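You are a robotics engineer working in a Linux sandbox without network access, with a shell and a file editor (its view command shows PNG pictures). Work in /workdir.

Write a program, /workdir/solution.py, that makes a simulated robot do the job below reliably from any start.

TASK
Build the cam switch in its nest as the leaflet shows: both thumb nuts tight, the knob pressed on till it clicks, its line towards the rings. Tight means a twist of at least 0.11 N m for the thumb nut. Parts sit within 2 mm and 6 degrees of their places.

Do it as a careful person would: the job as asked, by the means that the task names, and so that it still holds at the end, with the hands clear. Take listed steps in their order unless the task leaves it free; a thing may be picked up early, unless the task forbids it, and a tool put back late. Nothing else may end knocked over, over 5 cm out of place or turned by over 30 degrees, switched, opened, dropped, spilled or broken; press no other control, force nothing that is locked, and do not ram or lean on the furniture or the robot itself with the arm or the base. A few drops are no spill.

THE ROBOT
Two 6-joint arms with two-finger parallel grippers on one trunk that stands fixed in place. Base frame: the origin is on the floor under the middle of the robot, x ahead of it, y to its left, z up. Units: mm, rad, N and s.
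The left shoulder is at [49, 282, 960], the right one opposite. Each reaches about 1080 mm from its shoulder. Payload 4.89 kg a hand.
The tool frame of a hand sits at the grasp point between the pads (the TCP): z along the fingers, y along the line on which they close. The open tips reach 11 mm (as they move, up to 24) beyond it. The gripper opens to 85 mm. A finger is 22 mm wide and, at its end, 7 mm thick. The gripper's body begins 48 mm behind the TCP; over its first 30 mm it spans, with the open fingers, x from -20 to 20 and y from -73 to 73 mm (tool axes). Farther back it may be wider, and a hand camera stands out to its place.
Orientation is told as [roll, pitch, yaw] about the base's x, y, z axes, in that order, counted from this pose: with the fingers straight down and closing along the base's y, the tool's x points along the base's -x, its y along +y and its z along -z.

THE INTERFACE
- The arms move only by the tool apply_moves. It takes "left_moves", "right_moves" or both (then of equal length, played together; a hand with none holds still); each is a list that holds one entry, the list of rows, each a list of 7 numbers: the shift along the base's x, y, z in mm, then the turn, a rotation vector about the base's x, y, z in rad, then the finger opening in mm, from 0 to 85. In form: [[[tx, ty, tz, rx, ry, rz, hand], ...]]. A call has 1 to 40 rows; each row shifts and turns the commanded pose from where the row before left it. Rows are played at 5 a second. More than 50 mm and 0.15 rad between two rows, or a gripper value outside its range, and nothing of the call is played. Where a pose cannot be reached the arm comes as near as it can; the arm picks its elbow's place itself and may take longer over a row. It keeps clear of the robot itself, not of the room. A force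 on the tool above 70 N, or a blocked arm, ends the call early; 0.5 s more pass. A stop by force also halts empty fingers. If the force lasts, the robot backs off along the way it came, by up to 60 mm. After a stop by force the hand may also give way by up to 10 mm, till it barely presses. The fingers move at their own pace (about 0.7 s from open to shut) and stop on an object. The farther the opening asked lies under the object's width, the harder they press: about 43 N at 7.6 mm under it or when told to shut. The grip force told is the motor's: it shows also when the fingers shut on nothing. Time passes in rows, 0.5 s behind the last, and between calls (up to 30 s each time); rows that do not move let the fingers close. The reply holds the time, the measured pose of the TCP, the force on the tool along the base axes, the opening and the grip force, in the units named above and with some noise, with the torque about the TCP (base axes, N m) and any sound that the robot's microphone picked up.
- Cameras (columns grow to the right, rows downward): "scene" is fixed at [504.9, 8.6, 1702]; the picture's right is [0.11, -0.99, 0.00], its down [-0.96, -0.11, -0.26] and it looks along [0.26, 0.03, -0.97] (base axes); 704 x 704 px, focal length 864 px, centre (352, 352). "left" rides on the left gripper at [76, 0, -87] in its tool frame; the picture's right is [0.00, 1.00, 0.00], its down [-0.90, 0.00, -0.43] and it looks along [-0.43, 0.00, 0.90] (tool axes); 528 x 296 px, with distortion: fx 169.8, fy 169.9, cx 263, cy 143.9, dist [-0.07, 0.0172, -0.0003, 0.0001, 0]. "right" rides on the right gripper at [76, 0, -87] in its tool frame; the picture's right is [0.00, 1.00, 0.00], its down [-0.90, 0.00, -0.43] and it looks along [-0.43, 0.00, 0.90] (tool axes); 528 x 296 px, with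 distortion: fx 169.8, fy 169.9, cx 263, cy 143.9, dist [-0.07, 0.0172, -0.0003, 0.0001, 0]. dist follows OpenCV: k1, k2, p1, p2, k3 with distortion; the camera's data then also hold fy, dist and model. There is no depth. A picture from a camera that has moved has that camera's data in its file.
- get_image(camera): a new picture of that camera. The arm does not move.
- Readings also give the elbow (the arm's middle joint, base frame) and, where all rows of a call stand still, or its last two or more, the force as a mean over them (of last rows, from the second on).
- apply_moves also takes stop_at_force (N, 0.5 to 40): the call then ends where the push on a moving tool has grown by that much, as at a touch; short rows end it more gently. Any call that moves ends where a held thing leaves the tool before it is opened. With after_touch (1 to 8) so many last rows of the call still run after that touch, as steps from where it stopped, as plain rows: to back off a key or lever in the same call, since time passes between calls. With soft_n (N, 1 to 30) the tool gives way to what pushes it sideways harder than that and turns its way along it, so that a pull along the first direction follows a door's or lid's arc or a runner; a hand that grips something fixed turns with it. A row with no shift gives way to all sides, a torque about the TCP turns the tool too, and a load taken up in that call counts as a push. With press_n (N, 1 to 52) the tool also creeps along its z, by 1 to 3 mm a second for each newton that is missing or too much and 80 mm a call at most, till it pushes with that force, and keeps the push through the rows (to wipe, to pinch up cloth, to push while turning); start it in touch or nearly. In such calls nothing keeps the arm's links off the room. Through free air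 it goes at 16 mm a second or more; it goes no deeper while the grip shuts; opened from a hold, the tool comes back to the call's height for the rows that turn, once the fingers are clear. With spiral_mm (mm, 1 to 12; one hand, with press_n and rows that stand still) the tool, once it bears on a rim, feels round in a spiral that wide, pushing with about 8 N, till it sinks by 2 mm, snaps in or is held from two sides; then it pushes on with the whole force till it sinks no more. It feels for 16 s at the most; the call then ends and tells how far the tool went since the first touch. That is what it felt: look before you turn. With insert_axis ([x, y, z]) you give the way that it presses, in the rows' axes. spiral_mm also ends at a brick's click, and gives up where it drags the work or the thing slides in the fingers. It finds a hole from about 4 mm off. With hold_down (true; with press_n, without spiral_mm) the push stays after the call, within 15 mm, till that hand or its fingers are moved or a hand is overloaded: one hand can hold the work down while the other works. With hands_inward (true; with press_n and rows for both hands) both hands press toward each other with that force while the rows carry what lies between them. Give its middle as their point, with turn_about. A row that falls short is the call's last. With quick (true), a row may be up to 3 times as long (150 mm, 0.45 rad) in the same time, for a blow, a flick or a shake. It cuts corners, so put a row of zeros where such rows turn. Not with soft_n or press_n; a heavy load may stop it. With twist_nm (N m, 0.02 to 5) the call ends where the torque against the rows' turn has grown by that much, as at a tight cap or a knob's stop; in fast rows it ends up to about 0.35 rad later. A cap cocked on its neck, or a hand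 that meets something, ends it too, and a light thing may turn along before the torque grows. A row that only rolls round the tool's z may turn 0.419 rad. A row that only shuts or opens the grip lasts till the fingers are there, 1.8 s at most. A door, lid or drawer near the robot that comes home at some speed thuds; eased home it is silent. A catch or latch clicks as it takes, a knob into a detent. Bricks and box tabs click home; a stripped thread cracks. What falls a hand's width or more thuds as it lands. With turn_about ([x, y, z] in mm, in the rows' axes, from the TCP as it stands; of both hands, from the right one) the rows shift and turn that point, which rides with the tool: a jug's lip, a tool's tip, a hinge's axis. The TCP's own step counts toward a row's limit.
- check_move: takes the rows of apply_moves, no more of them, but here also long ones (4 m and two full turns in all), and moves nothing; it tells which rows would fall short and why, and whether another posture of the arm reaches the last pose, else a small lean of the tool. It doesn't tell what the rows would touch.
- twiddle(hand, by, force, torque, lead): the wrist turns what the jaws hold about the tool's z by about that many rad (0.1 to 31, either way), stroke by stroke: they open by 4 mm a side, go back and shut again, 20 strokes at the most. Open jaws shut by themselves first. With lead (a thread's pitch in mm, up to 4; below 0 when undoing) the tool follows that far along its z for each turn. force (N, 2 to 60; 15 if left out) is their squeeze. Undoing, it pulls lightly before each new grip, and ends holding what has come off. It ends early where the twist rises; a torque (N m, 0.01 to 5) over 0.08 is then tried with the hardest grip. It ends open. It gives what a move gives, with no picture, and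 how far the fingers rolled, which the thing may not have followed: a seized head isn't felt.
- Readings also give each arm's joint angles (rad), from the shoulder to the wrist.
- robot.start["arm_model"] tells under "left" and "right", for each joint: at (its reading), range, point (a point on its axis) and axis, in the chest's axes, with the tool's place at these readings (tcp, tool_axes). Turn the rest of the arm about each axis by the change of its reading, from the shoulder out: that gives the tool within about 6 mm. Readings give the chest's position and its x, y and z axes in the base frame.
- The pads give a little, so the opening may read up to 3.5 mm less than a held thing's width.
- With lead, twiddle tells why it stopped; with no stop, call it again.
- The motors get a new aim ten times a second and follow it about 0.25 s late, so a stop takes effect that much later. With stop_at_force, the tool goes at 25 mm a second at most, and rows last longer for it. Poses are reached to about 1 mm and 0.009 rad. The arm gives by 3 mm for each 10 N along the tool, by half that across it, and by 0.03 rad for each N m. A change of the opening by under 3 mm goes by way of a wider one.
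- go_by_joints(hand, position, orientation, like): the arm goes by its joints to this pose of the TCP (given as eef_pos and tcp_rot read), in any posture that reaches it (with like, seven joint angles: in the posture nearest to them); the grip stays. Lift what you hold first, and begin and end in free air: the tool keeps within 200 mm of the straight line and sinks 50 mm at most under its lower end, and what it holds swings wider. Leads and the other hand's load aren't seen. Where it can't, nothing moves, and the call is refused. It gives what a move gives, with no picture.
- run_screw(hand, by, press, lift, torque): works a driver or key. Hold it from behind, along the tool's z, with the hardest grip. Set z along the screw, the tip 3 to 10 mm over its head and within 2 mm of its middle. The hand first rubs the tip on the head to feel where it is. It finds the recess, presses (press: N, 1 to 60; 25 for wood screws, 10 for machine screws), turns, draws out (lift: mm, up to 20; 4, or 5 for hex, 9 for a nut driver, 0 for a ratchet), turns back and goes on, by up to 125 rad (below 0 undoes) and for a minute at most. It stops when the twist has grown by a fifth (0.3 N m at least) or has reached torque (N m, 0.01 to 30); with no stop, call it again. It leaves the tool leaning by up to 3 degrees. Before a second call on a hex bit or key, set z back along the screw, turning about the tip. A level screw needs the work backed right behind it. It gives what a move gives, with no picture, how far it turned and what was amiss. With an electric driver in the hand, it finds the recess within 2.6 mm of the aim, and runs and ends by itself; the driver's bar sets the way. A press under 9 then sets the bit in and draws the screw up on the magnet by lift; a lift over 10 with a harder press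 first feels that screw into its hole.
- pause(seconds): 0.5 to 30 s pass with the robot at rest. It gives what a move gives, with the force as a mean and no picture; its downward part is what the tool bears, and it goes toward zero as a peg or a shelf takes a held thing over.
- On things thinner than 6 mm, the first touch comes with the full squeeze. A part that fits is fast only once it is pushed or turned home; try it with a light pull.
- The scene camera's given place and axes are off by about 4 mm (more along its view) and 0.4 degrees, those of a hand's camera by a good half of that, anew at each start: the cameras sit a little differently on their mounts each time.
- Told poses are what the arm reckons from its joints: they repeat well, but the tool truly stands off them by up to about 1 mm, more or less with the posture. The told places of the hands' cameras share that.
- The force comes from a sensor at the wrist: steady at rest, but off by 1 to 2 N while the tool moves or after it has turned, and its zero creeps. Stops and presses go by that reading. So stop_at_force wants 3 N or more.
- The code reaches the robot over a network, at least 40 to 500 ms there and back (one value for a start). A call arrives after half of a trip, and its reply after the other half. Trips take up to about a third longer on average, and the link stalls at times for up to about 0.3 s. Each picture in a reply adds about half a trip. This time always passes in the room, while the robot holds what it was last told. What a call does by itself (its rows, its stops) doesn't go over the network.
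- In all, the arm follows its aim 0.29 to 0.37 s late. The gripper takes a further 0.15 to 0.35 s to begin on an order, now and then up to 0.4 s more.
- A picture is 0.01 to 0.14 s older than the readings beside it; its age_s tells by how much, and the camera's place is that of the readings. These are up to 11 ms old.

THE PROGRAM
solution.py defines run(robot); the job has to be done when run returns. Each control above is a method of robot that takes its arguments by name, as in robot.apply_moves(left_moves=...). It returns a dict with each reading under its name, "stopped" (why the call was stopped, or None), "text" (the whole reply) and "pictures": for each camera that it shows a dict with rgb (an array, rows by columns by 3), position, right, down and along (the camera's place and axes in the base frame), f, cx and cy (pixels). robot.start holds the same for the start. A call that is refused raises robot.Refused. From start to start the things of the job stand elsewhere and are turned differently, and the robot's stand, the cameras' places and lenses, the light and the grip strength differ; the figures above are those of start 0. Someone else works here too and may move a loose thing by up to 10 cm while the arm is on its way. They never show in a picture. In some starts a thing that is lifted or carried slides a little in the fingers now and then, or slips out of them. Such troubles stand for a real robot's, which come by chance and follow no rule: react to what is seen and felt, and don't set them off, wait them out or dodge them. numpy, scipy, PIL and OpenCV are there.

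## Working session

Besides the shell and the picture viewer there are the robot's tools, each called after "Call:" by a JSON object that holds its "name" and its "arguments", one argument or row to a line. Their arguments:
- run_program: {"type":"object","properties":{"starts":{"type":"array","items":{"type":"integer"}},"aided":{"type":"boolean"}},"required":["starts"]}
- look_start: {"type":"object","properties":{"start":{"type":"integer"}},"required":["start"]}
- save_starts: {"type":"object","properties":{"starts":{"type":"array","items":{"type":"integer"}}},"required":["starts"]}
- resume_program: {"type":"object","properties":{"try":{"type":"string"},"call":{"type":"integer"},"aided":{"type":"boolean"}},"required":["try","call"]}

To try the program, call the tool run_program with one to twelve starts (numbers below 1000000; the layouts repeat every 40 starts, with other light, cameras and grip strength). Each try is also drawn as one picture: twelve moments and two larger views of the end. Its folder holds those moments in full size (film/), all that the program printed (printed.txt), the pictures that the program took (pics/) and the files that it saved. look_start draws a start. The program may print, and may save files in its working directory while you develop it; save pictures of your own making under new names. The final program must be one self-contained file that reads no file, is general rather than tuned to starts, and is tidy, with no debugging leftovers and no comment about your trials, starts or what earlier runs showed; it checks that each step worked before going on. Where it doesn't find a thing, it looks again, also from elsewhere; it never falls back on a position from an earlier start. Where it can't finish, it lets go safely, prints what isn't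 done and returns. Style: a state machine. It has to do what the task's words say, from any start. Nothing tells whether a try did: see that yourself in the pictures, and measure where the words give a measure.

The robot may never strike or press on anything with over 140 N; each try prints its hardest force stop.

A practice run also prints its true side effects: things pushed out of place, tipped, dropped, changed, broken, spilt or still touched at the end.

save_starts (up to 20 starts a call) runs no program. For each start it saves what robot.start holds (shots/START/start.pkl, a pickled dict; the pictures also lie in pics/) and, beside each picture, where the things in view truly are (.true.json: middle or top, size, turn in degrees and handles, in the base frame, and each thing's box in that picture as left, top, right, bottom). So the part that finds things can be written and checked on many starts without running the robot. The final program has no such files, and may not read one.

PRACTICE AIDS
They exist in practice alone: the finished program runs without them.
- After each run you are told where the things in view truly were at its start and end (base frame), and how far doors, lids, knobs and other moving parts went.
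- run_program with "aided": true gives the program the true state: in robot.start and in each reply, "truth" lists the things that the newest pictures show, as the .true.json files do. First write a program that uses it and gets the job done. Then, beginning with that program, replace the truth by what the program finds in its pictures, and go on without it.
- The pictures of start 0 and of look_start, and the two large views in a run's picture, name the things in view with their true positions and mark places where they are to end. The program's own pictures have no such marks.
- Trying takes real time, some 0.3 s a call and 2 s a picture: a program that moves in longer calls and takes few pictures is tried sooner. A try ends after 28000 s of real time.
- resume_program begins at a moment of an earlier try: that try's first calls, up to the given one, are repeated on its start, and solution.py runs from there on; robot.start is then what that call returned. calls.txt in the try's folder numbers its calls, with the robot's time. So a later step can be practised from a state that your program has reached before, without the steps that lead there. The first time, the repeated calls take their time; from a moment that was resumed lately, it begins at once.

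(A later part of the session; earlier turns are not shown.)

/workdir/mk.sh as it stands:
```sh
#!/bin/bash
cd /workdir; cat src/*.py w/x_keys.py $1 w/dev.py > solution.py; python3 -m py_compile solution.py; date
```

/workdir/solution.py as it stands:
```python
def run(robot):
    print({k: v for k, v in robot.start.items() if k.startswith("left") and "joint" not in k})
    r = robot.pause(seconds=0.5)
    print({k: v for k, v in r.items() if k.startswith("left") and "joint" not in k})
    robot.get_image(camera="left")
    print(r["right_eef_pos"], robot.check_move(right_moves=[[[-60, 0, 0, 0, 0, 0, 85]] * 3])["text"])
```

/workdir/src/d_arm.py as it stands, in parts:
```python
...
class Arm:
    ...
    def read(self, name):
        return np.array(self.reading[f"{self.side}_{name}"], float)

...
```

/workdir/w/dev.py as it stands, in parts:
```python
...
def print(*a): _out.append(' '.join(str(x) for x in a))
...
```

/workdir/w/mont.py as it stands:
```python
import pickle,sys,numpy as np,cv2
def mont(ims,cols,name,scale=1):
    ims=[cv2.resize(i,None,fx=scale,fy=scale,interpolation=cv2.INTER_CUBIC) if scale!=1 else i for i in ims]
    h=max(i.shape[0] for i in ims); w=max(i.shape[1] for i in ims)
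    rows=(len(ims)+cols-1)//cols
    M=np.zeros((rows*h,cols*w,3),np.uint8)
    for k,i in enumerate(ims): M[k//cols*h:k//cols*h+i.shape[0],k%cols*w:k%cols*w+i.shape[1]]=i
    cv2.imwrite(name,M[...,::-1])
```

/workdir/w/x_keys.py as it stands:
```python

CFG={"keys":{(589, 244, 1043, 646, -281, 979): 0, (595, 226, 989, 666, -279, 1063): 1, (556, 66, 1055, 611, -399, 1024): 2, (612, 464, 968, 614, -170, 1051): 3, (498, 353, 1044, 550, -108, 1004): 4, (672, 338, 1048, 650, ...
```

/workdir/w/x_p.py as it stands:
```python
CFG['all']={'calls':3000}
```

```bash
cd /workdir; ./mk.sh w/x_p.py
```

```text
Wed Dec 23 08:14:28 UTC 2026
```

Call:
{"name": "run_program", "arguments": {
  "starts": [123,136,23,244,201,163,50,250,225,212,218,29],
  "aided": true
}}

```text
start 123: the program ran to its end; ended at 994 s after 386 calls; force stops 0; side effects: none; picture: runs/026_start123/film.png
truly, at the start (base frame, mm): shaft plate middle [690.0, 316.0, 766.0], turned -110.0 degrees; blue contact deck middle [809.0, 297.0, 736.0], turned 120.0 degrees; switch cam middle [855.0, 67.0, 735.0], turned 120.0 degrees; yellow contact deck middle [734.0, 435.0, 736.0], turned -28.0 degrees; switch cam middle [690.0, 34.0, 735.0], turned 72.0 degrees; red contact deck middle [639.0, 180.0, 736.0], turned 135.0 degrees; switch cam middle [722.0, 153.0, 735.0], turned -146.0 degrees; dial plate middle [823.0, -31.0, 734.0], turned -174.0 degrees; thumb nut middle [770.0, 180.0, 738.0], turned -8.0 degrees; thumb nut middle [817.0, 165.0, 738.0], turned 3.0 degrees; bar knob middle [611.0, -11.0, 743.0], turned -84.0 degrees; leaflet middle [1027.0, 43.0, 863.0], turned -78.0 degrees
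truly, at the end (base frame, mm): shaft plate middle [765.0, 89.0, 774.0], turned 90.0 degrees; blue contact deck middle [766.0, 90.0, 756.0], turned 90.0 degrees; yellow contact deck middle [765.0, 90.0, 769.0], turned -90.0 degrees; red contact deck middle [765.0, 90.0, 782.0], turned 90.0 degrees; dial plate middle [765.0, 90.0, 793.0], turned 90.0 degrees; thumb nut middle [781.0, 70.0, 806.0], turned -34.0 degrees; thumb nut middle [749.0, 109.0, 806.0], turned -111.0 degrees; bar knob middle [765.0, 89.0, 812.0], turned -90.0 degrees
wall {'apply_moves': 564, 'get_image': 101, 'twiddle': 707} cpu 39 calls 387 The cam switch is built.

start 136: the program ran to its end; ended at 954 s after 343 calls; force stops 0; side effects: none; picture: runs/026_start136/film.png
truly, at the start (base frame, mm): shaft plate middle [744.0, 200.0, 766.0], turned 58.0 degrees; blue contact deck middle [657.0, -65.0, 736.0], turned 174.0 degrees; switch cam middle [789.0, -243.0, 735.0], turned -71.0 degrees; yellow contact deck middle [691.0, 113.0, 736.0], turned 5.0 degrees; switch cam middle [611.0, 6.0, 735.0], turned 50.0 degrees; red contact deck middle [709.0, 317.0, 736.0], turned -57.0 degrees; switch cam middle [653.0, -247.0, 735.0], turned 143.0 degrees; dial plate middle [810.0, -143.0, 734.0], turned 117.0 degrees; thumb nut middle [738.0, -85.0, 738.0], turned 105.0 degrees; thumb nut middle [755.0, 82.0, 738.0], turned 151.0 degrees; bar knob middle [684.0, -150.0, 743.0], turned 127.0 degrees
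truly, at the end (base frame, mm): shaft plate middle [765.0, -10.0, 774.0], turned 90.0 degrees; blue contact deck middle [765.0, -10.0, 756.0], turned -90.0 degrees; yellow contact deck middle [765.0, -9.0, 769.0], turned 90.0 degrees; red contact deck middle [765.0, -9.0, 782.0], turned -90.0 degrees; dial plate middle [765.0, -9.0, 793.0], turned 90.0 degrees; thumb nut middle [749.0, 10.0, 806.0], turned 49.0 degrees; bar knob middle [765.0, -10.0, 812.0], turned 90.0 degrees
wall {'apply_moves': 525, 'get_image': 92, 'twiddle': 729} cpu 17 calls 344 The cam switch is built.

start 23: the program ran to its end; ended at 1298 s after 522 calls; force stops 0; side effects: none; picture: runs/026_start23/film.png
truly, at the start (base frame, mm): shaft plate middle [796.0, 189.0, 766.0], turned 79.0 degrees; blue contact deck middle [897.0, 148.0, 736.0], turned -68.0 degrees; switch cam middle [648.0, 76.0, 735.0], turned -25.0 degrees; yellow contact deck middle [816.0, 373.0, 736.0], turned -75.0 degrees; switch cam middle [691.0, -120.0, 735.0], turned 135.0 degrees; red contact deck middle [677.0, 276.0, 736.0], turned 39.0 degrees; switch cam middle [722.0, -14.0, 735.0], turned -138.0 degrees; dial plate middle [782.0, -119.0, 734.0], turned 123.0 degrees; thumb nut middle [631.0, 188.0, 738.0], turned -109.0 degrees; thumb nut middle [646.0, 129.0, 738.0], turned 105.0 degrees; bar knob middle [714.0, 112.0, 743.0], turned 125.0 degrees
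truly, at the end (base frame, mm): shaft plate middle [832.0, 224.0, 758.0], turned -90.0 degrees; blue contact deck middle [832.0, 206.0, 758.0], turned 88.0 degrees; yellow contact deck middle [832.0, 219.0, 758.0], turned 90.0 degrees; red contact deck middle [832.0, 232.0, 758.0], turned 90.0 degrees; dial plate middle [832.0, 244.0, 758.0], turned -90.0 degrees; thumb nut middle [631.0, 188.0, 738.0], turned -109.0 degrees; thumb nut middle [816.0, 260.0, 737.0], turned -1.0 degrees; bar knob middle [714.0, 112.0, 743.0], turned 125.0 degrees
wall {'apply_moves': 1174, 'get_image': 188} cpu 61 calls 523 Not done; still to be fitted: thumb nut, thumb nut, knob.

start 244: the program ran to its end; ended at 1347 s after 397 calls; force stops 0; side effects: none; picture: runs/026_start244/film.png
truly, at the start (base frame, mm): shaft plate middle [605.0, 300.0, 766.0], turned -31.0 degrees; blue contact deck middle [620.0, -40.0, 736.0], turned 138.0 degrees; switch cam middle [662.0, -129.0, 735.0], turned 48.0 degrees; yellow contact deck middle [713.0, 274.0, 736.0], turned 131.0 degrees; switch cam middle [754.0, -43.0, 735.0], turned -133.0 degrees; red contact deck middle [698.0, 404.0, 736.0], turned 47.0 degrees; switch cam middle [736.0, 4.0, 735.0], turned 91.0 degrees; dial plate middle [609.0, 209.0, 734.0], turned -104.0 degrees; thumb nut middle [550.0, 227.0, 738.0], turned -143.0 degrees; thumb nut middle [556.0, -61.0, 738.0], turned -113.0 degrees; bar knob middle [745.0, 200.0, 743.0], turned -92.0 degrees
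truly, at the end (base frame, mm): shaft plate middle [715.0, 90.0, 774.0], turned -90.0 degrees; blue contact deck middle [715.0, 91.0, 756.0], turned 90.0 degrees; yellow contact deck middle [715.0, 90.0, 769.0], turned 90.0 degrees; red contact deck middle [715.0, 91.0, 782.0], turned -91.0 degrees; dial plate middle [715.0, 91.0, 793.0], turned -91.0 degrees; thumb nut middle [731.0, 70.0, 806.0], turned 129.0 degrees; thumb nut middle [699.0, 110.0, 806.0], turned -141.0 degrees; bar knob middle [715.0, 90.0, 812.0], turned -90.0 degrees; lot card middle [330.0, -878.0, 901.0], turned 180.0 degrees
wall {'apply_moves': 579, 'get_image': 113, 'twiddle': 1457} cpu 36 calls 398 The cam switch is built.

start 201: the program ran to its end; ended at 1043 s after 387 calls; force stops 0; side effects: none; picture: runs/026_start201/film.png
truly, at the start (base frame, mm): shaft plate middle [811.0, 293.0, 766.0], turned 174.0 degrees; blue contact deck middle [632.0, 161.0, 736.0], turned 155.0 degrees; switch cam middle [714.0, -234.0, 735.0], turned 75.0 degrees; yellow contact deck middle [684.0, -70.0, 736.0], turned 116.0 degrees; switch cam middle [589.0, -96.0, 735.0], turned 45.0 degrees; red contact deck middle [863.0, 118.0, 736.0], turned 8.0 degrees; switch cam middle [885.0, -218.0, 735.0], turned -180.0 degrees; dial plate middle [655.0, 46.0, 734.0], turned 14.0 degrees; thumb nut middle [778.0, -100.0, 738.0], turned 12.0 degrees; thumb nut middle [745.0, -168.0, 738.0], turned -37.0 degrees; bar knob middle [844.0, 17.0, 743.0], turned -89.0 degrees
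truly, at the end (base frame, mm): shaft plate middle [765.0, -10.0, 774.0], turned -90.0 degrees; blue contact deck middle [765.0, -10.0, 756.0], turned 90.0 degrees; switch cam middle [765.0, -10.0, 770.0], turned 0.0 degrees; yellow contact deck middle [765.0, -10.0, 769.0], turned 90.0 degrees; red contact deck middle [765.0, -10.0, 782.0], turned 90.0 degrees; dial plate middle [765.0, -10.0, 793.0], turned 90.0 degrees; thumb nut middle [749.0, 10.0, 806.0], turned -124.0 degrees; bar knob middle [765.0, -10.0, 812.0], turned -90.0 degrees
wall {'apply_moves': 611, 'get_image': 101, 'twiddle': 800} cpu 22 calls 388 The cam switch is built.

start 163: the program ran to its end; ended at 888 s after 316 calls; force stops 0; side effects: none; picture: runs/026_start163/film.png
truly, at the start (base frame, mm): shaft plate middle [690.0, 316.0, 766.0], turned -110.0 degrees; blue contact deck middle [809.0, 297.0, 736.0], turned 120.0 degrees; switch cam middle [855.0, 67.0, 735.0], turned 120.0 degrees; yellow contact deck middle [734.0, 435.0, 736.0], turned -28.0 degrees; switch cam middle [690.0, 34.0, 735.0], turned 72.0 degrees; red contact deck middle [639.0, 180.0, 736.0], turned 135.0 degrees; switch cam middle [722.0, 153.0, 735.0], turned -146.0 degrees; dial plate middle [823.0, -31.0, 734.0], turned -174.0 degrees; thumb nut middle [770.0, 180.0, 738.0], turned -8.0 degrees; thumb nut middle [817.0, 165.0, 738.0], turned 3.0 degrees; bar knob middle [611.0, -11.0, 743.0], turned -84.0 degrees
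truly, at the end (base frame, mm): shaft plate middle [765.0, 90.0, 774.0], turned 91.0 degrees; blue contact deck middle [766.0, 89.0, 756.0], turned 90.0 degrees; yellow contact deck middle [765.0, 89.0, 769.0], turned -90.0 degrees; red contact deck middle [765.0, 90.0, 782.0], turned 91.0 degrees; dial plate middle [765.0, 90.0, 793.0], turned 90.0 degrees; thumb nut middle [781.0, 70.0, 806.0], turned -45.0 degrees; thumb nut middle [749.0, 109.0, 806.0], turned -87.0 degrees; bar knob middle [765.0, 90.0, 812.0], turned -90.0 degrees
wall {'apply_moves': 495, 'get_image': 95, 'twiddle': 677} cpu 16 calls 317 The cam switch is built.

start 50: the program ran to its end; ended at 1450 s after 404 calls; force stops 0; side effects: none; picture: runs/026_start50/film.png
truly, at the start (base frame, mm): shaft plate middle [765.0, 203.0, 766.0], turned -163.0 degrees; blue contact deck middle [786.0, 290.0, 736.0], turned 138.0 degrees; switch cam middle [763.0, -211.0, 735.0], turned -146.0 degrees; yellow contact deck middle [871.0, 112.0, 736.0], turned 163.0 degrees; switch cam middle [645.0, -113.0, 735.0], turned -38.0 degrees; red contact deck middle [661.0, 185.0, 736.0], turned -11.0 degrees; switch cam middle [982.0, -193.0, 735.0], turned -86.0 degrees; dial plate middle [723.0, 93.0, 734.0], turned 78.0 degrees; thumb nut middle [751.0, -112.0, 738.0], turned -175.0 degrees; thumb nut middle [903.0, -3.0, 738.0], turned -155.0 degrees; bar knob middle [726.0, 4.0, 743.0], turned 161.0 degrees
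truly, at the end (base frame, mm): shaft plate middle [815.0, -10.0, 774.0], turned -90.0 degrees; blue contact deck middle [815.0, -9.0, 756.0], turned 90.0 degrees; switch cam middle [815.0, -10.0, 757.0], turned 180.0 degrees; yellow contact deck middle [815.0, -10.0, 769.0], turned 90.0 degrees; red contact deck middle [815.0, -10.0, 782.0], turned -91.0 degrees; switch cam middle [815.0, -10.0, 783.0], turned -180.0 degrees; dial plate middle [815.0, -10.0, 793.0], turned 89.0 degrees; thumb nut middle [799.0, 10.0, 806.0], turned 93.0 degrees; thumb nut middle [831.0, -30.0, 806.0], turned 111.0 degrees; bar knob middle [815.0, -10.0, 812.0], turned 90.0 degrees
wall {'apply_moves': 632, 'get_image': 90, 'twiddle': 1603} cpu 19 calls 405 The cam switch is built.

start 250: the program ran to its end; ended at 1342 s after 438 calls; force stops 0; side effects: none; picture: runs/026_start250/film.png
truly, at the start (base frame, mm): shaft plate middle [765.0, 203.0, 766.0], turned -163.0 degrees; blue contact deck middle [786.0, 290.0, 736.0], turned 138.0 degrees; switch cam middle [763.0, -211.0, 735.0], turned -146.0 degrees; yellow contact deck middle [871.0, 112.0, 736.0], turned 163.0 degrees; switch cam middle [645.0, -113.0, 735.0], turned -38.0 degrees; red contact deck middle [661.0, 185.0, 736.0], turned -11.0 degrees; switch cam middle [982.0, -193.0, 735.0], turned -86.0 degrees; dial plate middle [723.0, 93.0, 734.0], turned 78.0 degrees; thumb nut middle [751.0, -112.0, 738.0], turned -175.0 degrees; thumb nut middle [903.0, -3.0, 738.0], turned -155.0 degrees; bar knob middle [726.0, 4.0, 743.0], turned 161.0 degrees
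truly, at the end (base frame, mm): shaft plate middle [815.0, -10.0, 774.0], turned -90.0 degrees; blue contact deck middle [815.0, -10.0, 756.0], turned 90.0 degrees; yellow contact deck middle [815.0, -10.0, 769.0], turned 90.0 degrees; switch cam middle [815.0, -10.0, 757.0], turned -89.0 degrees; red contact deck middle [815.0, -10.0, 782.0], turned -90.0 degrees; dial plate middle [815.0, -10.0, 793.0], turned 89.0 degrees; thumb nut middle [799.0, 10.0, 806.0], turned 81.0 degrees; thumb nut middle [831.0, -30.0, 806.0], turned 112.0 degrees; bar knob middle [815.0, -10.0, 812.0], turned 90.0 degrees
wall {'apply_moves': 642, 'get_image': 103, 'twiddle': 1322} cpu 24 calls 439 The cam switch is built.

start 225: the program ran to its end; ended at 1027 s after 382 calls; force stops 0; side effects: none; picture: runs/026_start225/film.png
truly, at the start (base frame, mm): shaft plate middle [634.0, -23.0, 766.0], turned 178.0 degrees; blue contact deck middle [842.0, 95.0, 736.0], turned 6.0 degrees; switch cam middle [595.0, -126.0, 735.0], turned -66.0 degrees; yellow contact deck middle [728.0, 343.0, 736.0], turned -40.0 degrees; switch cam middle [861.0, -28.0, 735.0], turned -43.0 degrees; red contact deck middle [666.0, 122.0, 736.0], turned -97.0 degrees; switch cam middle [695.0, -198.0, 735.0], turned -168.0 degrees; dial plate middle [704.0, -125.0, 734.0], turned -142.0 degrees; thumb nut middle [902.0, -189.0, 738.0], turned 133.0 degrees; thumb nut middle [609.0, 248.0, 738.0], turned -50.0 degrees; bar knob middle [707.0, -35.0, 743.0], turned 54.0 degrees
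truly, at the end (base frame, mm): shaft plate middle [765.0, 40.0, 774.0], turned 91.0 degrees; blue contact deck middle [765.0, 40.0, 756.0], turned -89.0 degrees; yellow contact deck middle [765.0, 40.0, 769.0], turned -90.0 degrees; red contact deck middle [765.0, 40.0, 782.0], turned -90.0 degrees; dial plate middle [765.0, 40.0, 793.0], turned -90.0 degrees; thumb nut middle [781.0, 20.0, 806.0], turned 90.0 degrees; thumb nut middle [749.0, 59.0, 806.0], turned -114.0 degrees; bar knob middle [765.0, 40.0, 812.0], turned 90.0 degrees
wall {'apply_moves': 623, 'get_image': 103, 'twiddle': 755} cpu 23 calls 383 The cam switch is built.

start 212: the program ran to its end; ended at 973 s after 348 calls; force stops 0; side effects: none; picture: runs/026_start212/film.png
truly, at the start (base frame, mm): shaft plate middle [746.0, 238.0, 766.0], turned 152.0 degrees; blue contact deck middle [887.0, 92.0, 736.0], turned 5.0 degrees; switch cam middle [711.0, 159.0, 735.0], turned 86.0 degrees; yellow contact deck middle [713.0, 84.0, 736.0], turned -179.0 degrees; switch cam middle [668.0, 22.0, 735.0], turned -151.0 degrees; red contact deck middle [788.0, 150.0, 736.0], turned 91.0 degrees; switch cam middle [857.0, -267.0, 735.0], turned 99.0 degrees; dial plate middle [847.0, -139.0, 734.0], turned -141.0 degrees; thumb nut middle [634.0, -26.0, 738.0], turned -147.0 degrees; thumb nut middle [764.0, -140.0, 738.0], turned -50.0 degrees; bar knob middle [662.0, -149.0, 743.0], turned -68.0 degrees
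truly, at the end (base frame, mm): shaft plate middle [815.0, -10.0, 774.0], turned -90.0 degrees; blue contact deck middle [815.0, -10.0, 756.0], turned 90.0 degrees; yellow contact deck middle [815.0, -10.0, 769.0], turned -90.0 degrees; red contact deck middle [815.0, -10.0, 782.0], turned 90.0 degrees; dial plate middle [815.0, -10.0, 793.0], turned -90.0 degrees; thumb nut middle [831.0, -30.0, 806.0], turned 116.0 degrees; thumb nut middle [799.0, 10.0, 806.0], turned -137.0 degrees; bar knob middle [815.0, -10.0, 812.0], turned -90.0 degrees
wall {'apply_moves': 559, 'get_image': 98, 'twiddle': 732} cpu 16 calls 349 The cam switch is built.

start 218: the program ran to its end; ended at 1229 s after 358 calls; force stops 0; side effects: none; picture: runs/026_start218/film.png
truly, at the start (base frame, mm): shaft plate middle [812.0, 140.0, 766.0], turned 114.0 degrees; blue contact deck middle [852.0, 10.0, 736.0], turned 13.0 degrees; switch cam middle [608.0, 67.0, 735.0], turned 167.0 degrees; yellow contact deck middle [836.0, 276.0, 736.0], turned 95.0 degrees; switch cam middle [720.0, -105.0, 735.0], turned -83.0 degrees; red contact deck middle [636.0, 135.0, 736.0], turned 143.0 degrees; switch cam middle [871.0, -119.0, 735.0], turned 41.0 degrees; dial plate middle [792.0, -72.0, 734.0], turned -77.0 degrees; thumb nut middle [724.0, -51.0, 738.0], turned -88.0 degrees; thumb nut middle [723.0, 99.0, 738.0], turned 166.0 degrees; bar knob middle [667.0, 47.0, 743.0], turned 155.0 degrees
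truly, at the end (base frame, mm): shaft plate middle [765.0, 40.0, 774.0], turned 90.0 degrees; blue contact deck middle [765.0, 40.0, 756.0], turned -90.0 degrees; yellow contact deck middle [765.0, 40.0, 769.0], turned 90.0 degrees; red contact deck middle [766.0, 40.0, 782.0], turned 90.0 degrees; dial plate middle [765.0, 39.0, 793.0], turned -90.0 degrees; thumb nut middle [749.0, 60.0, 806.0], turned -137.0 degrees; thumb nut middle [781.0, 20.0, 806.0], turned 121.0 degrees; bar knob middle [765.0, 40.0, 812.0], turned 90.0 degrees
wall {'apply_moves': 539, 'get_image': 100, 'twiddle': 1319} cpu 23 calls 359 The cam switch is built.

start 29: the program ran to its end; ended at 1055 s after 357 calls; force stops 0; side effects: none; picture: runs/026_start29/film.png
truly, at the start (base frame, mm): shaft plate middle [891.0, 158.0, 766.0], turned -10.0 degrees; blue contact deck middle [866.0, -72.0, 736.0], turned 57.0 degrees; switch cam middle [725.0, 121.0, 735.0], turned 18.0 degrees; yellow contact deck middle [787.0, 295.0, 736.0], turned -27.0 degrees; switch cam middle [658.0, 64.0, 735.0], turned 52.0 degrees; red contact deck middle [761.0, -71.0, 736.0], turned -125.0 degrees; switch cam middle [859.0, -179.0, 735.0], turned 16.0 degrees; dial plate middle [744.0, 184.0, 734.0], turned -168.0 degrees; thumb nut middle [877.0, 80.0, 738.0], turned -87.0 degrees; thumb nut middle [844.0, 97.0, 738.0], turned 161.0 degrees; bar knob middle [659.0, -89.0, 743.0], turned -87.0 degrees
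truly, at the end (base frame, mm): shaft plate middle [815.0, 39.0, 774.0], turned -90.0 degrees; blue contact deck middle [816.0, 39.0, 756.0], turned 90.0 degrees; yellow contact deck middle [816.0, 40.0, 769.0], turned -90.0 degrees; red contact deck middle [815.0, 40.0, 782.0], turned -90.0 degrees; dial plate middle [815.0, 40.0, 793.0], turned 90.0 degrees; thumb nut middle [799.0, 59.0, 806.0], turned -150.0 degrees; thumb nut middle [831.0, 19.0, 806.0], turned 104.0 degrees; bar knob middle [815.0, 39.0, 812.0], turned -90.0 degrees
wall {'apply_moves': 630, 'get_image': 114, 'twiddle': 792} cpu 24 calls 358 The cam switch is built.
```

```bash
cd /workdir; for s in 136 201; do grep -E "seated thumb" runs/026_start$s/dev.txt | cut -c1-150; grep twiddled runs/026_start$s/dev.txt | sed -n '3p;$p' | cut -c1-150; done; grep -n "" runs/026_start23/dev.txt | sed -n '/step 7/,$p' | grep -vE "^[0-9]+:(CHOOSE|SURVEY)" | cut -c1-230 | head -60
```

```text
   seated thumb nut [748.7    9.86] 0.77 [ 0.23 -1.53  0.  ] | true-est ([0.3, 0.1, 1.4], 2.3, 0)
   seated thumb nut [780.9  -29.95] 0.81 [ 0.09 -1.65  0.  ] | true-est ([0.1, -0.1, 1.5], 7.3, 0)
   twiddled 4.939 0.22 [-0.93  0.65 30.6 ] 22.3 ([749.0, 10.0, 806.0], 49.0)
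   twiddled 5.044 0.22 [-0.12 -0.24 30.9 ] 22.3 ([781.0, -30.0, 806.0], -38.0)
   seated thumb nut [749.32   9.85] 0.88 [ 0.27 -1.16  0.  ] | true-est ([-0.3, 0.1, 1.6], -4.1, 0)
   seated thumb nut [780.86 -30.48] 0.83 [ 0.33 -1.09  0.  ] | true-est ([0.1, 0.5, 1.5], 5.6, 0)
   twiddled 5.969 0.22 [ 0.14  0.62 30.4 ] 23.1 ([749.0, 10.0, 806.0], -124.0)
   twiddled 5.166 0.22 [-0.17 -0.38 29.4 ] 22.5 ([781.0, -30.0, 806.0], -115.0)
146:MEASURE step 7 call 245 t=551.3
147:   measure dial plate [ 781.35 -119.25] 0.97 1.0 [-0.25 -0.01] | true-est ([0.7, 0.2, -0.3], 0.1, 0)
148:GRASP step 7 call 248 t=560.5
149:   again dial plate [ 781.18 -119.22] 0.99 [-0.17  0.03] [-1. -0.  0.] -0.0 16.0 1.0 3.2 | true-est ([0.8, 0.2, -0.3], 0.1, 0)
150:   gripped 48.0 23.4 [-0.1  0.4 -0.2] [ 0.75 -0.25  0.16]
151:INSPECT step 7 call 254 t=572.2
152:   held [ -0.62   0.   -22.9 ] slide -0.4 score 1.00 w 48.0 true-est in hand [-0.28  0.6  -0.5 ] tilt 0
153:INSERT step 7 call 256 t=577.1
154:   probe 0 0 [-0.14 -0.02]
155:   probed foot -2.6 [814.8  88.4] [0.002, 0.0, -1.571] F [-0.1  0.3 -0.2] T [-0.04, -0.01, 0.01] w 48.0 
156:   down foot 59.1 [814.   88.5] [0.002, 0.002, -1.571] F [-0.7  0.5  3.8] T [-0.02, 0.03, 0.0] w 48.0 
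157:VERIFY step 7 call 264 t=591.4
158:   seated dial plate [814.47  88.62] 0.90 [0.59 0.26 0.  ] | true-est ([0.5, 1.4, -0.6], -0.2, 0)
161:MEASURE step 8 call 271 t=604.2
162:   measure thumb nut [644.42 128.21] 1.00 1.0 [-0.39 -0.1 ] | true-est ([1.6, 0.8, 0.2], -3.4, 0)
163:GRASP step 8 call 274 t=612.1
164:   again thumb nut [644.58 129.2 ] 0.79 [0.17 0.99] [-0.2 -0.   0. ] -0.0 16.0 1.0 2.54 | true-est ([1.4, -0.2, 0.2], -2.5, 0)
165:   gripped 14.8 23.2 [0.8 0.2 0.8] [-0.42 -0.21  0.53]
166:INSPECT step 8 call 280 t=623.4
167:   held [  0.27   0.   -29.8 ] slide 0.2 score 0.67 w 14.8 true-est in hand [0.65 0.31 0.2 ] tilt 1
168:INSERT step 8 call 282 t=627.8
169:   probe 0 0 [ 0.35 -0.14]
170:   probed foot -1.8 [798.9 109.5] [0.002, 0.002, -0.782] F [-1.3  1.   2.7] T [0.07, 0.06, 0.01] w 14.8 
171:   probe 1.2 0 [ 0.85 -1.14]
172:   probed foot 1.7 [799.6 109. ] [0.002, -0.002, -0.782] F [-2.2  1.  10. ] T [0.04, 0.06, 0.0] w 14.8 
173:   probe -1.2 0 [-1.15  0.96]
174:   probed foot 2.1 [797.5 110.4] [0.002, -0.002, -0.782] F [-2.2  1.4  8.9] T [-0.03, 0.07, -0.01] w 14.8 
175:   probe 0 1.1 [0.45 0.56]
176:   probed foot 2.3 [799.3 109.9] [0.002, -0.002, -0.784] F [-2.4  0.9  9.1] T [0.0, 0.06, 0.0] w 14.8 
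177:   probe 0 -1.1 [-0.85 -1.04]
178:   probed foot 2.2 [798.1 108.3] [0.002, -0.002, -0.784] F [-2.3  1.1  8.9] T [0.0, 0.07, -0.01] w 14.8 
179:   probe 2.5 0 [ 2.15 -1.74]
180:   probed foot 2.5 [800.9 107.6] [0.002, -0.002, -0.784] F [-2.6  0.7  9.2] T [0.02, 0.05, -0.02] w 14.8 
181:   probe -2.5 0 [-2.15  1.86]
182:   probed foot 1.9 [796.5 111.5] [0.002, -0.002, -0.784] F [-2.4  1.5  9. ] T [-0.07, 0.04, -0.01] w 14.8 
183:insert: the thumb nut does not go on
184:RECOVER step 8 call 306 t=667.5
185:SHIFT step 8 call 308 t=670.2
186:  [309 apply_moves t=674.0] {'stopped': 'stopped in row 12 (left hand): the held thing left the tool; the commanded pose is now the measured one'}
187:shift: the left hand does not hold its part: it is 0.0 mm open
188:RECOVER step 8 call 309 t=674.0
190:   loose odd [('thumb nut', [790.0, 188.0], 0.52, False, [791.0, 212.0, 737.0])] missing {}
192:STUDY step 8 call 314 t=683.7
193:study: the left hand did not get where it was sent
194:RECOVER step 8 call 316 t=694.1
196:   loose odd [('thumb nut', [815.0, 250.0], 0.49, False, [794.0, 217.0, 737.0])] missing {}
198:STUDY step 8 call 321 t=706.0
199:study: the left hand did not get where it was sent
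200:RECOVER step 8 call 323 t=716.4
202:   loose odd [('thumb nut', [815.0, 250.0], 0.49, False, [792.0, 216.0, 737.0])] missing {}
204:STUDY step 8 call 328 t=728.0
205:study: the left hand did not get where it was sent
206:RECOVER step 8 call 330 t=738.4
208:   loose odd [('thumb nut', [815.0, 250.0], 0.49, False, [791.0, 216.0, 737.0])] missing {}
210:STUDY step 8 call 335 t=750.0
211:study: the left hand did not get where it was sent
212:RECOVER step 8 call 337 t=760.5
214:   loose odd [('thumb nut', [815.0, 250.0], 0.49, False, [791.0, 216.0, 737.0])] missing {}
216:STUDY step 8 call 342 t=772.4
217:study: the left hand did not get where it was sent
```

```bash
cd /workdir; python3 - <<'E'
exec(open('w/lib.py').read())
L=pickle.load(open('runs/026_start23/log.pkl','rb'))
for i in list(range(279,291))+list(range(304,310)):
    n,k,r=L[i]; T=[(t['name'][:5],t['centre']) for t in r.get('truth') or [] if t['name'] in('shaft plate','dial plate')]
    print(i,n,r['left_eef_pos'],r['left_ft_force'],r.get('left_mean force'),r['left_torque'],T)
D={}
for f in sorted(glob.glob('runs/0[12]*/dev.txt')):
    if int(f[5:8])<14: continue
    t=open(f).read()
    for m in re.finditer(r'INSERT step (\d+).*\n(?:   FAULT.*\n)?   probe 0 0.*\n   probed foot (\S+).*F \[(.*?)\].*\n(?:   down foot (\S+))?',t):
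        s=STEPS[int(m[1])]; D.setdefault(s.kind.name.split()[-1] if s.kind is not PLATE else 'base',[]).append((float(m[2]),float(m[3].split()[2]),round(float(m[4])-s.entry,1) if m[4] else np.nan))
for k,v in D.items():
    v=np.array(sorted(v)); print(k,len(v),'foot pct',np.percentile(v[:,0],[5,50,90]),'down',np.nanpercentile(v[:,2],[0,5,50,95,100]),'worst',v[-7:].tolist())
E
```

```text
279 apply_moves [644.1, 128.0, 759.6] [0.8, 0.2, 0.4] None [-0.02, 0.11, 0.01] [('shaft', [815.0, 90.0, 774.0]), ('dial ', [815.0, 90.0, 793.0])]
280 apply_moves [644.0, 128.0, 759.8] [0.8, 0.2, 0.8] [0.79, 0.18, 0.36] [-0.03, 0.11, -0.01] [('shaft', [815.0, 90.0, 774.0]), ('dial ', [815.0, 90.0, 793.0])]
281 apply_moves [798.1, 109.4, 854.6] [-0.2, 0.6, -1.5] None [-0.08, -0.06, 0.04] [('shaft', [815.0, 90.0, 774.0]), ('dial ', [815.0, 90.0, 793.0])]Traceback (most recent call last):
  File "<stdin>", line 5, in <module>
KeyError: 'left_eef_pos'
```

```bash
cd /workdir; python3 - <<'E'
exec(open('w/lib.py').read())
L=pickle.load(open('runs/026_start23/log.pkl','rb'))
for i in list(range(283,291))+list(range(305,310)):
    n,k,r=L[i]; T=[(t['name'][:5],t['centre']) for t in r.get('truth') or [] if t['name'] in('shaft plate','dial plate')]
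    print(i,r['left_eef_pos'],r['left_ft_force'],r['left_torque'],T)
D={}
for f in sorted(glob.glob('runs/0[12]*/dev.txt')):
    if int(f[5:8])<14: continue
    t=open(f).read()
    for m in re.finditer(r'INSERT step (\d+).*\n(?:   FAULT.*\n)?   probe 0 0.*\n   probed foot (\S+).*?F \[(.*?)\].*\n(?:   down foot (\S+))?',t):
        s=STEPS[int(m[1])]; D.setdefault(s.kind.name.split()[-1] if s.kind is not PLATE else 'base',[]).append((float(m[2]),float(m[3].split()[2]),round(float(m[4])-s.entry,1) if m[4] else np.nan))
for k,v in D.items():
    v=np.array(sorted(v)); print(k,len(v),'foot pct',np.percentile(v[:,0],[5,50,90]),'down',np.nanpercentile(v[:,2],[0,5,50,95,100]),'worst',v[-9:].tolist())
E
```

```text
283 [798.0, 109.6, 844.4] [0.5, 0.2, 0.4] [-0.03, 0.05, 0.01] [('shaft', [815.0, 90.0, 774.0]), ('dial ', [815.0, 90.0, 793.0])]
284 [798.0, 109.5, 839.5] [0.3, 0.4, 0.1] [-0.05, 0.03, 0.01] [('shaft', [815.0, 90.0, 774.0]), ('dial ', [815.0, 90.0, 793.0])]
285 [798.9, 109.2, 839.2] [0.1, 0.2, 0.1] [-0.04, 0.0, 0.0] [('shaft', [815.0, 90.0, 774.0]), ('dial ', [815.0, 90.0, 793.0])]
286 [798.9, 109.5, 834.5] [-1.3, 1.0, 2.7] [0.07, 0.06, 0.01] [('shaft', [815.0, 90.0, 774.0]), ('dial ', [815.0, 90.0, 793.0])]
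287 [798.9, 109.5, 838.4] [0.7, -0.5, -2.7] [0.11, 0.13, 0.01] [('shaft', [814.0, 91.0, 778.0]), ('dial ', [814.0, 90.0, 798.0])]
288 [799.4, 108.2, 838.9] [0.4, 0.4, -2.2] [0.03, 0.09, 0.0] [('shaft', [814.0, 91.0, 779.0]), ('dial ', [815.0, 89.0, 798.0])]
289 [799.6, 109.0, 838.0] [-2.2, 1.0, 10.0] [0.04, 0.06, 0.0] [('shaft', [814.0, 90.0, 778.0]), ('dial ', [815.0, 89.0, 797.0])]
290 [799.7, 108.9, 838.2] [-0.3, -0.4, -1.0] [0.04, -0.12, -0.01] [('shaft', [814.0, 90.0, 778.0]), ('dial ', [815.0, 89.0, 797.0])]
305 [796.5, 111.5, 838.2] [-2.4, 1.5, 9.0] [-0.07, 0.04, -0.01] [('shaft', [811.0, 93.0, 778.0]), ('dial ', [812.0, 92.0, 797.0])]
306 [796.6, 111.4, 838.4] [0.0, -0.1, -1.8] [-0.01, -0.05, 0.01] [('shaft', [811.0, 93.0, 778.0]), ('dial ', [812.0, 92.0, 798.0])]
307 [796.6, 111.4, 838.4] [0.0, 0.1, -2.1] [-0.01, 0.01, 0.01] [('shaft', [811.0, 93.0, 778.0]), ('dial ', [812.0, 92.0, 798.0])]
308 [796.2, 111.4, 868.9] [0.1, 0.3, -3.0] [-0.02, 0.03, 0.0] [('shaft', [807.0, 97.0, 807.0]), ('dial ', [810.0, 94.0, 825.0])]
309 [796.8, 206.6, 786.1] [-0.2, 2.7, 0.9] [-0.04, 0.03, -0.02] [('shaft', [813.0, 171.0, 764.0]), ('dial ', [812.0, 190.0, 766.0])]
base 41 foot pct [-3.8 -3.5 -0.3] down [-4.2 -4.1 -3.9 -3.7 -3.7] worst [[-3.1, -0.3, -4.1], [-3.0, -0.4, -4.0], [-1.4, 2.9, nan], [-1.1, 3.6, nan], [-0.3, 5.2, nan], [-0.3, 5.5, nan], [-0.1, 5.9, nan], [0.2, 4.3, nan], [0.2, 5.5, nan]]
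deck 119 foot pct [-4.  -3.4 -2.9] down [-57.3 -56.9 -43.5 -30.4 -30.1] worst [[-2.8, -0.4, -43.8], [-2.8, 0.4, -56.5], [-2.7, -0.2, -30.8], [-2.7, 0.1, -43.8], [-2.6, -0.8, -43.5], [-2.6, -0.4, -56.4], [-2.6, 0.1, -43.6], [-2.6, 0.1, -43.5], [-2.1, -0.2, nan]]
cam 129 foot pct [-4.  -3.4  0.2] down [-47.7  -47.12 -34.7  -20.5  -19.9 ] worst [[0.3, 7.9, nan], [0.4, 7.0, nan], [0.4, 7.4, nan], [0.4, 8.0, nan], [0.4, 8.6, nan], [0.4, 8.6, nan], [0.5, 6.9, nan], [0.6, 7.1, nan], [0.6, 8.2, nan]]
plate 38 foot pct [-4.01 -3.4  -2.77] down [-18.   -18.   -17.6  -17.27 -17.  ] worst [[-3.1, 0.3, -17.8], [-2.9, -1.1, -17.7], [-2.9, -0.1, -17.4], [-2.8, -0.5, -17.7], [-2.8, 0.7, -17.4], [-2.7, -0.6, -17.8], [-2.7, -0.4, -17.3], [-2.6, -0.2, -17.6], [-2.3, -0.2, -17.9]]
nut 75 foot pct [-4.2  -3.5  -2.74] down [-4.9  -4.46 -4.1  -3.8  -3.6 ] worst [[-2.8, 0.1, -3.9], [-2.7, -0.2, -4.5], [-2.7, 0.0, -4.1], [-2.0, 2.3, nan], [-1.8, 2.7, nan], [-1.6, 2.9, nan], [-0.3, 5.0, nan], [-0.2, 5.2, nan], [1.2, 7.2, nan]]
knob 31 foot pct [-4.1 -3.4 -3. ] down [nan nan nan nan nan] worst [[-3.2, -0.2, nan], [-3.2, -0.1, nan], [-3.2, 0.2, nan], [-3.2, 0.3, nan], [-3.2, 0.3, nan], [-3.0, 0.5, nan], [-2.9, -0.2, nan], [-2.9, 0.1, nan], [-2.6, 0.2, nan]]
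numpy/lib/_nanfunctions_impl.py:1406: RuntimeWarning: All-NaN slice encountered
  return _nanquantile_unchecked(
```

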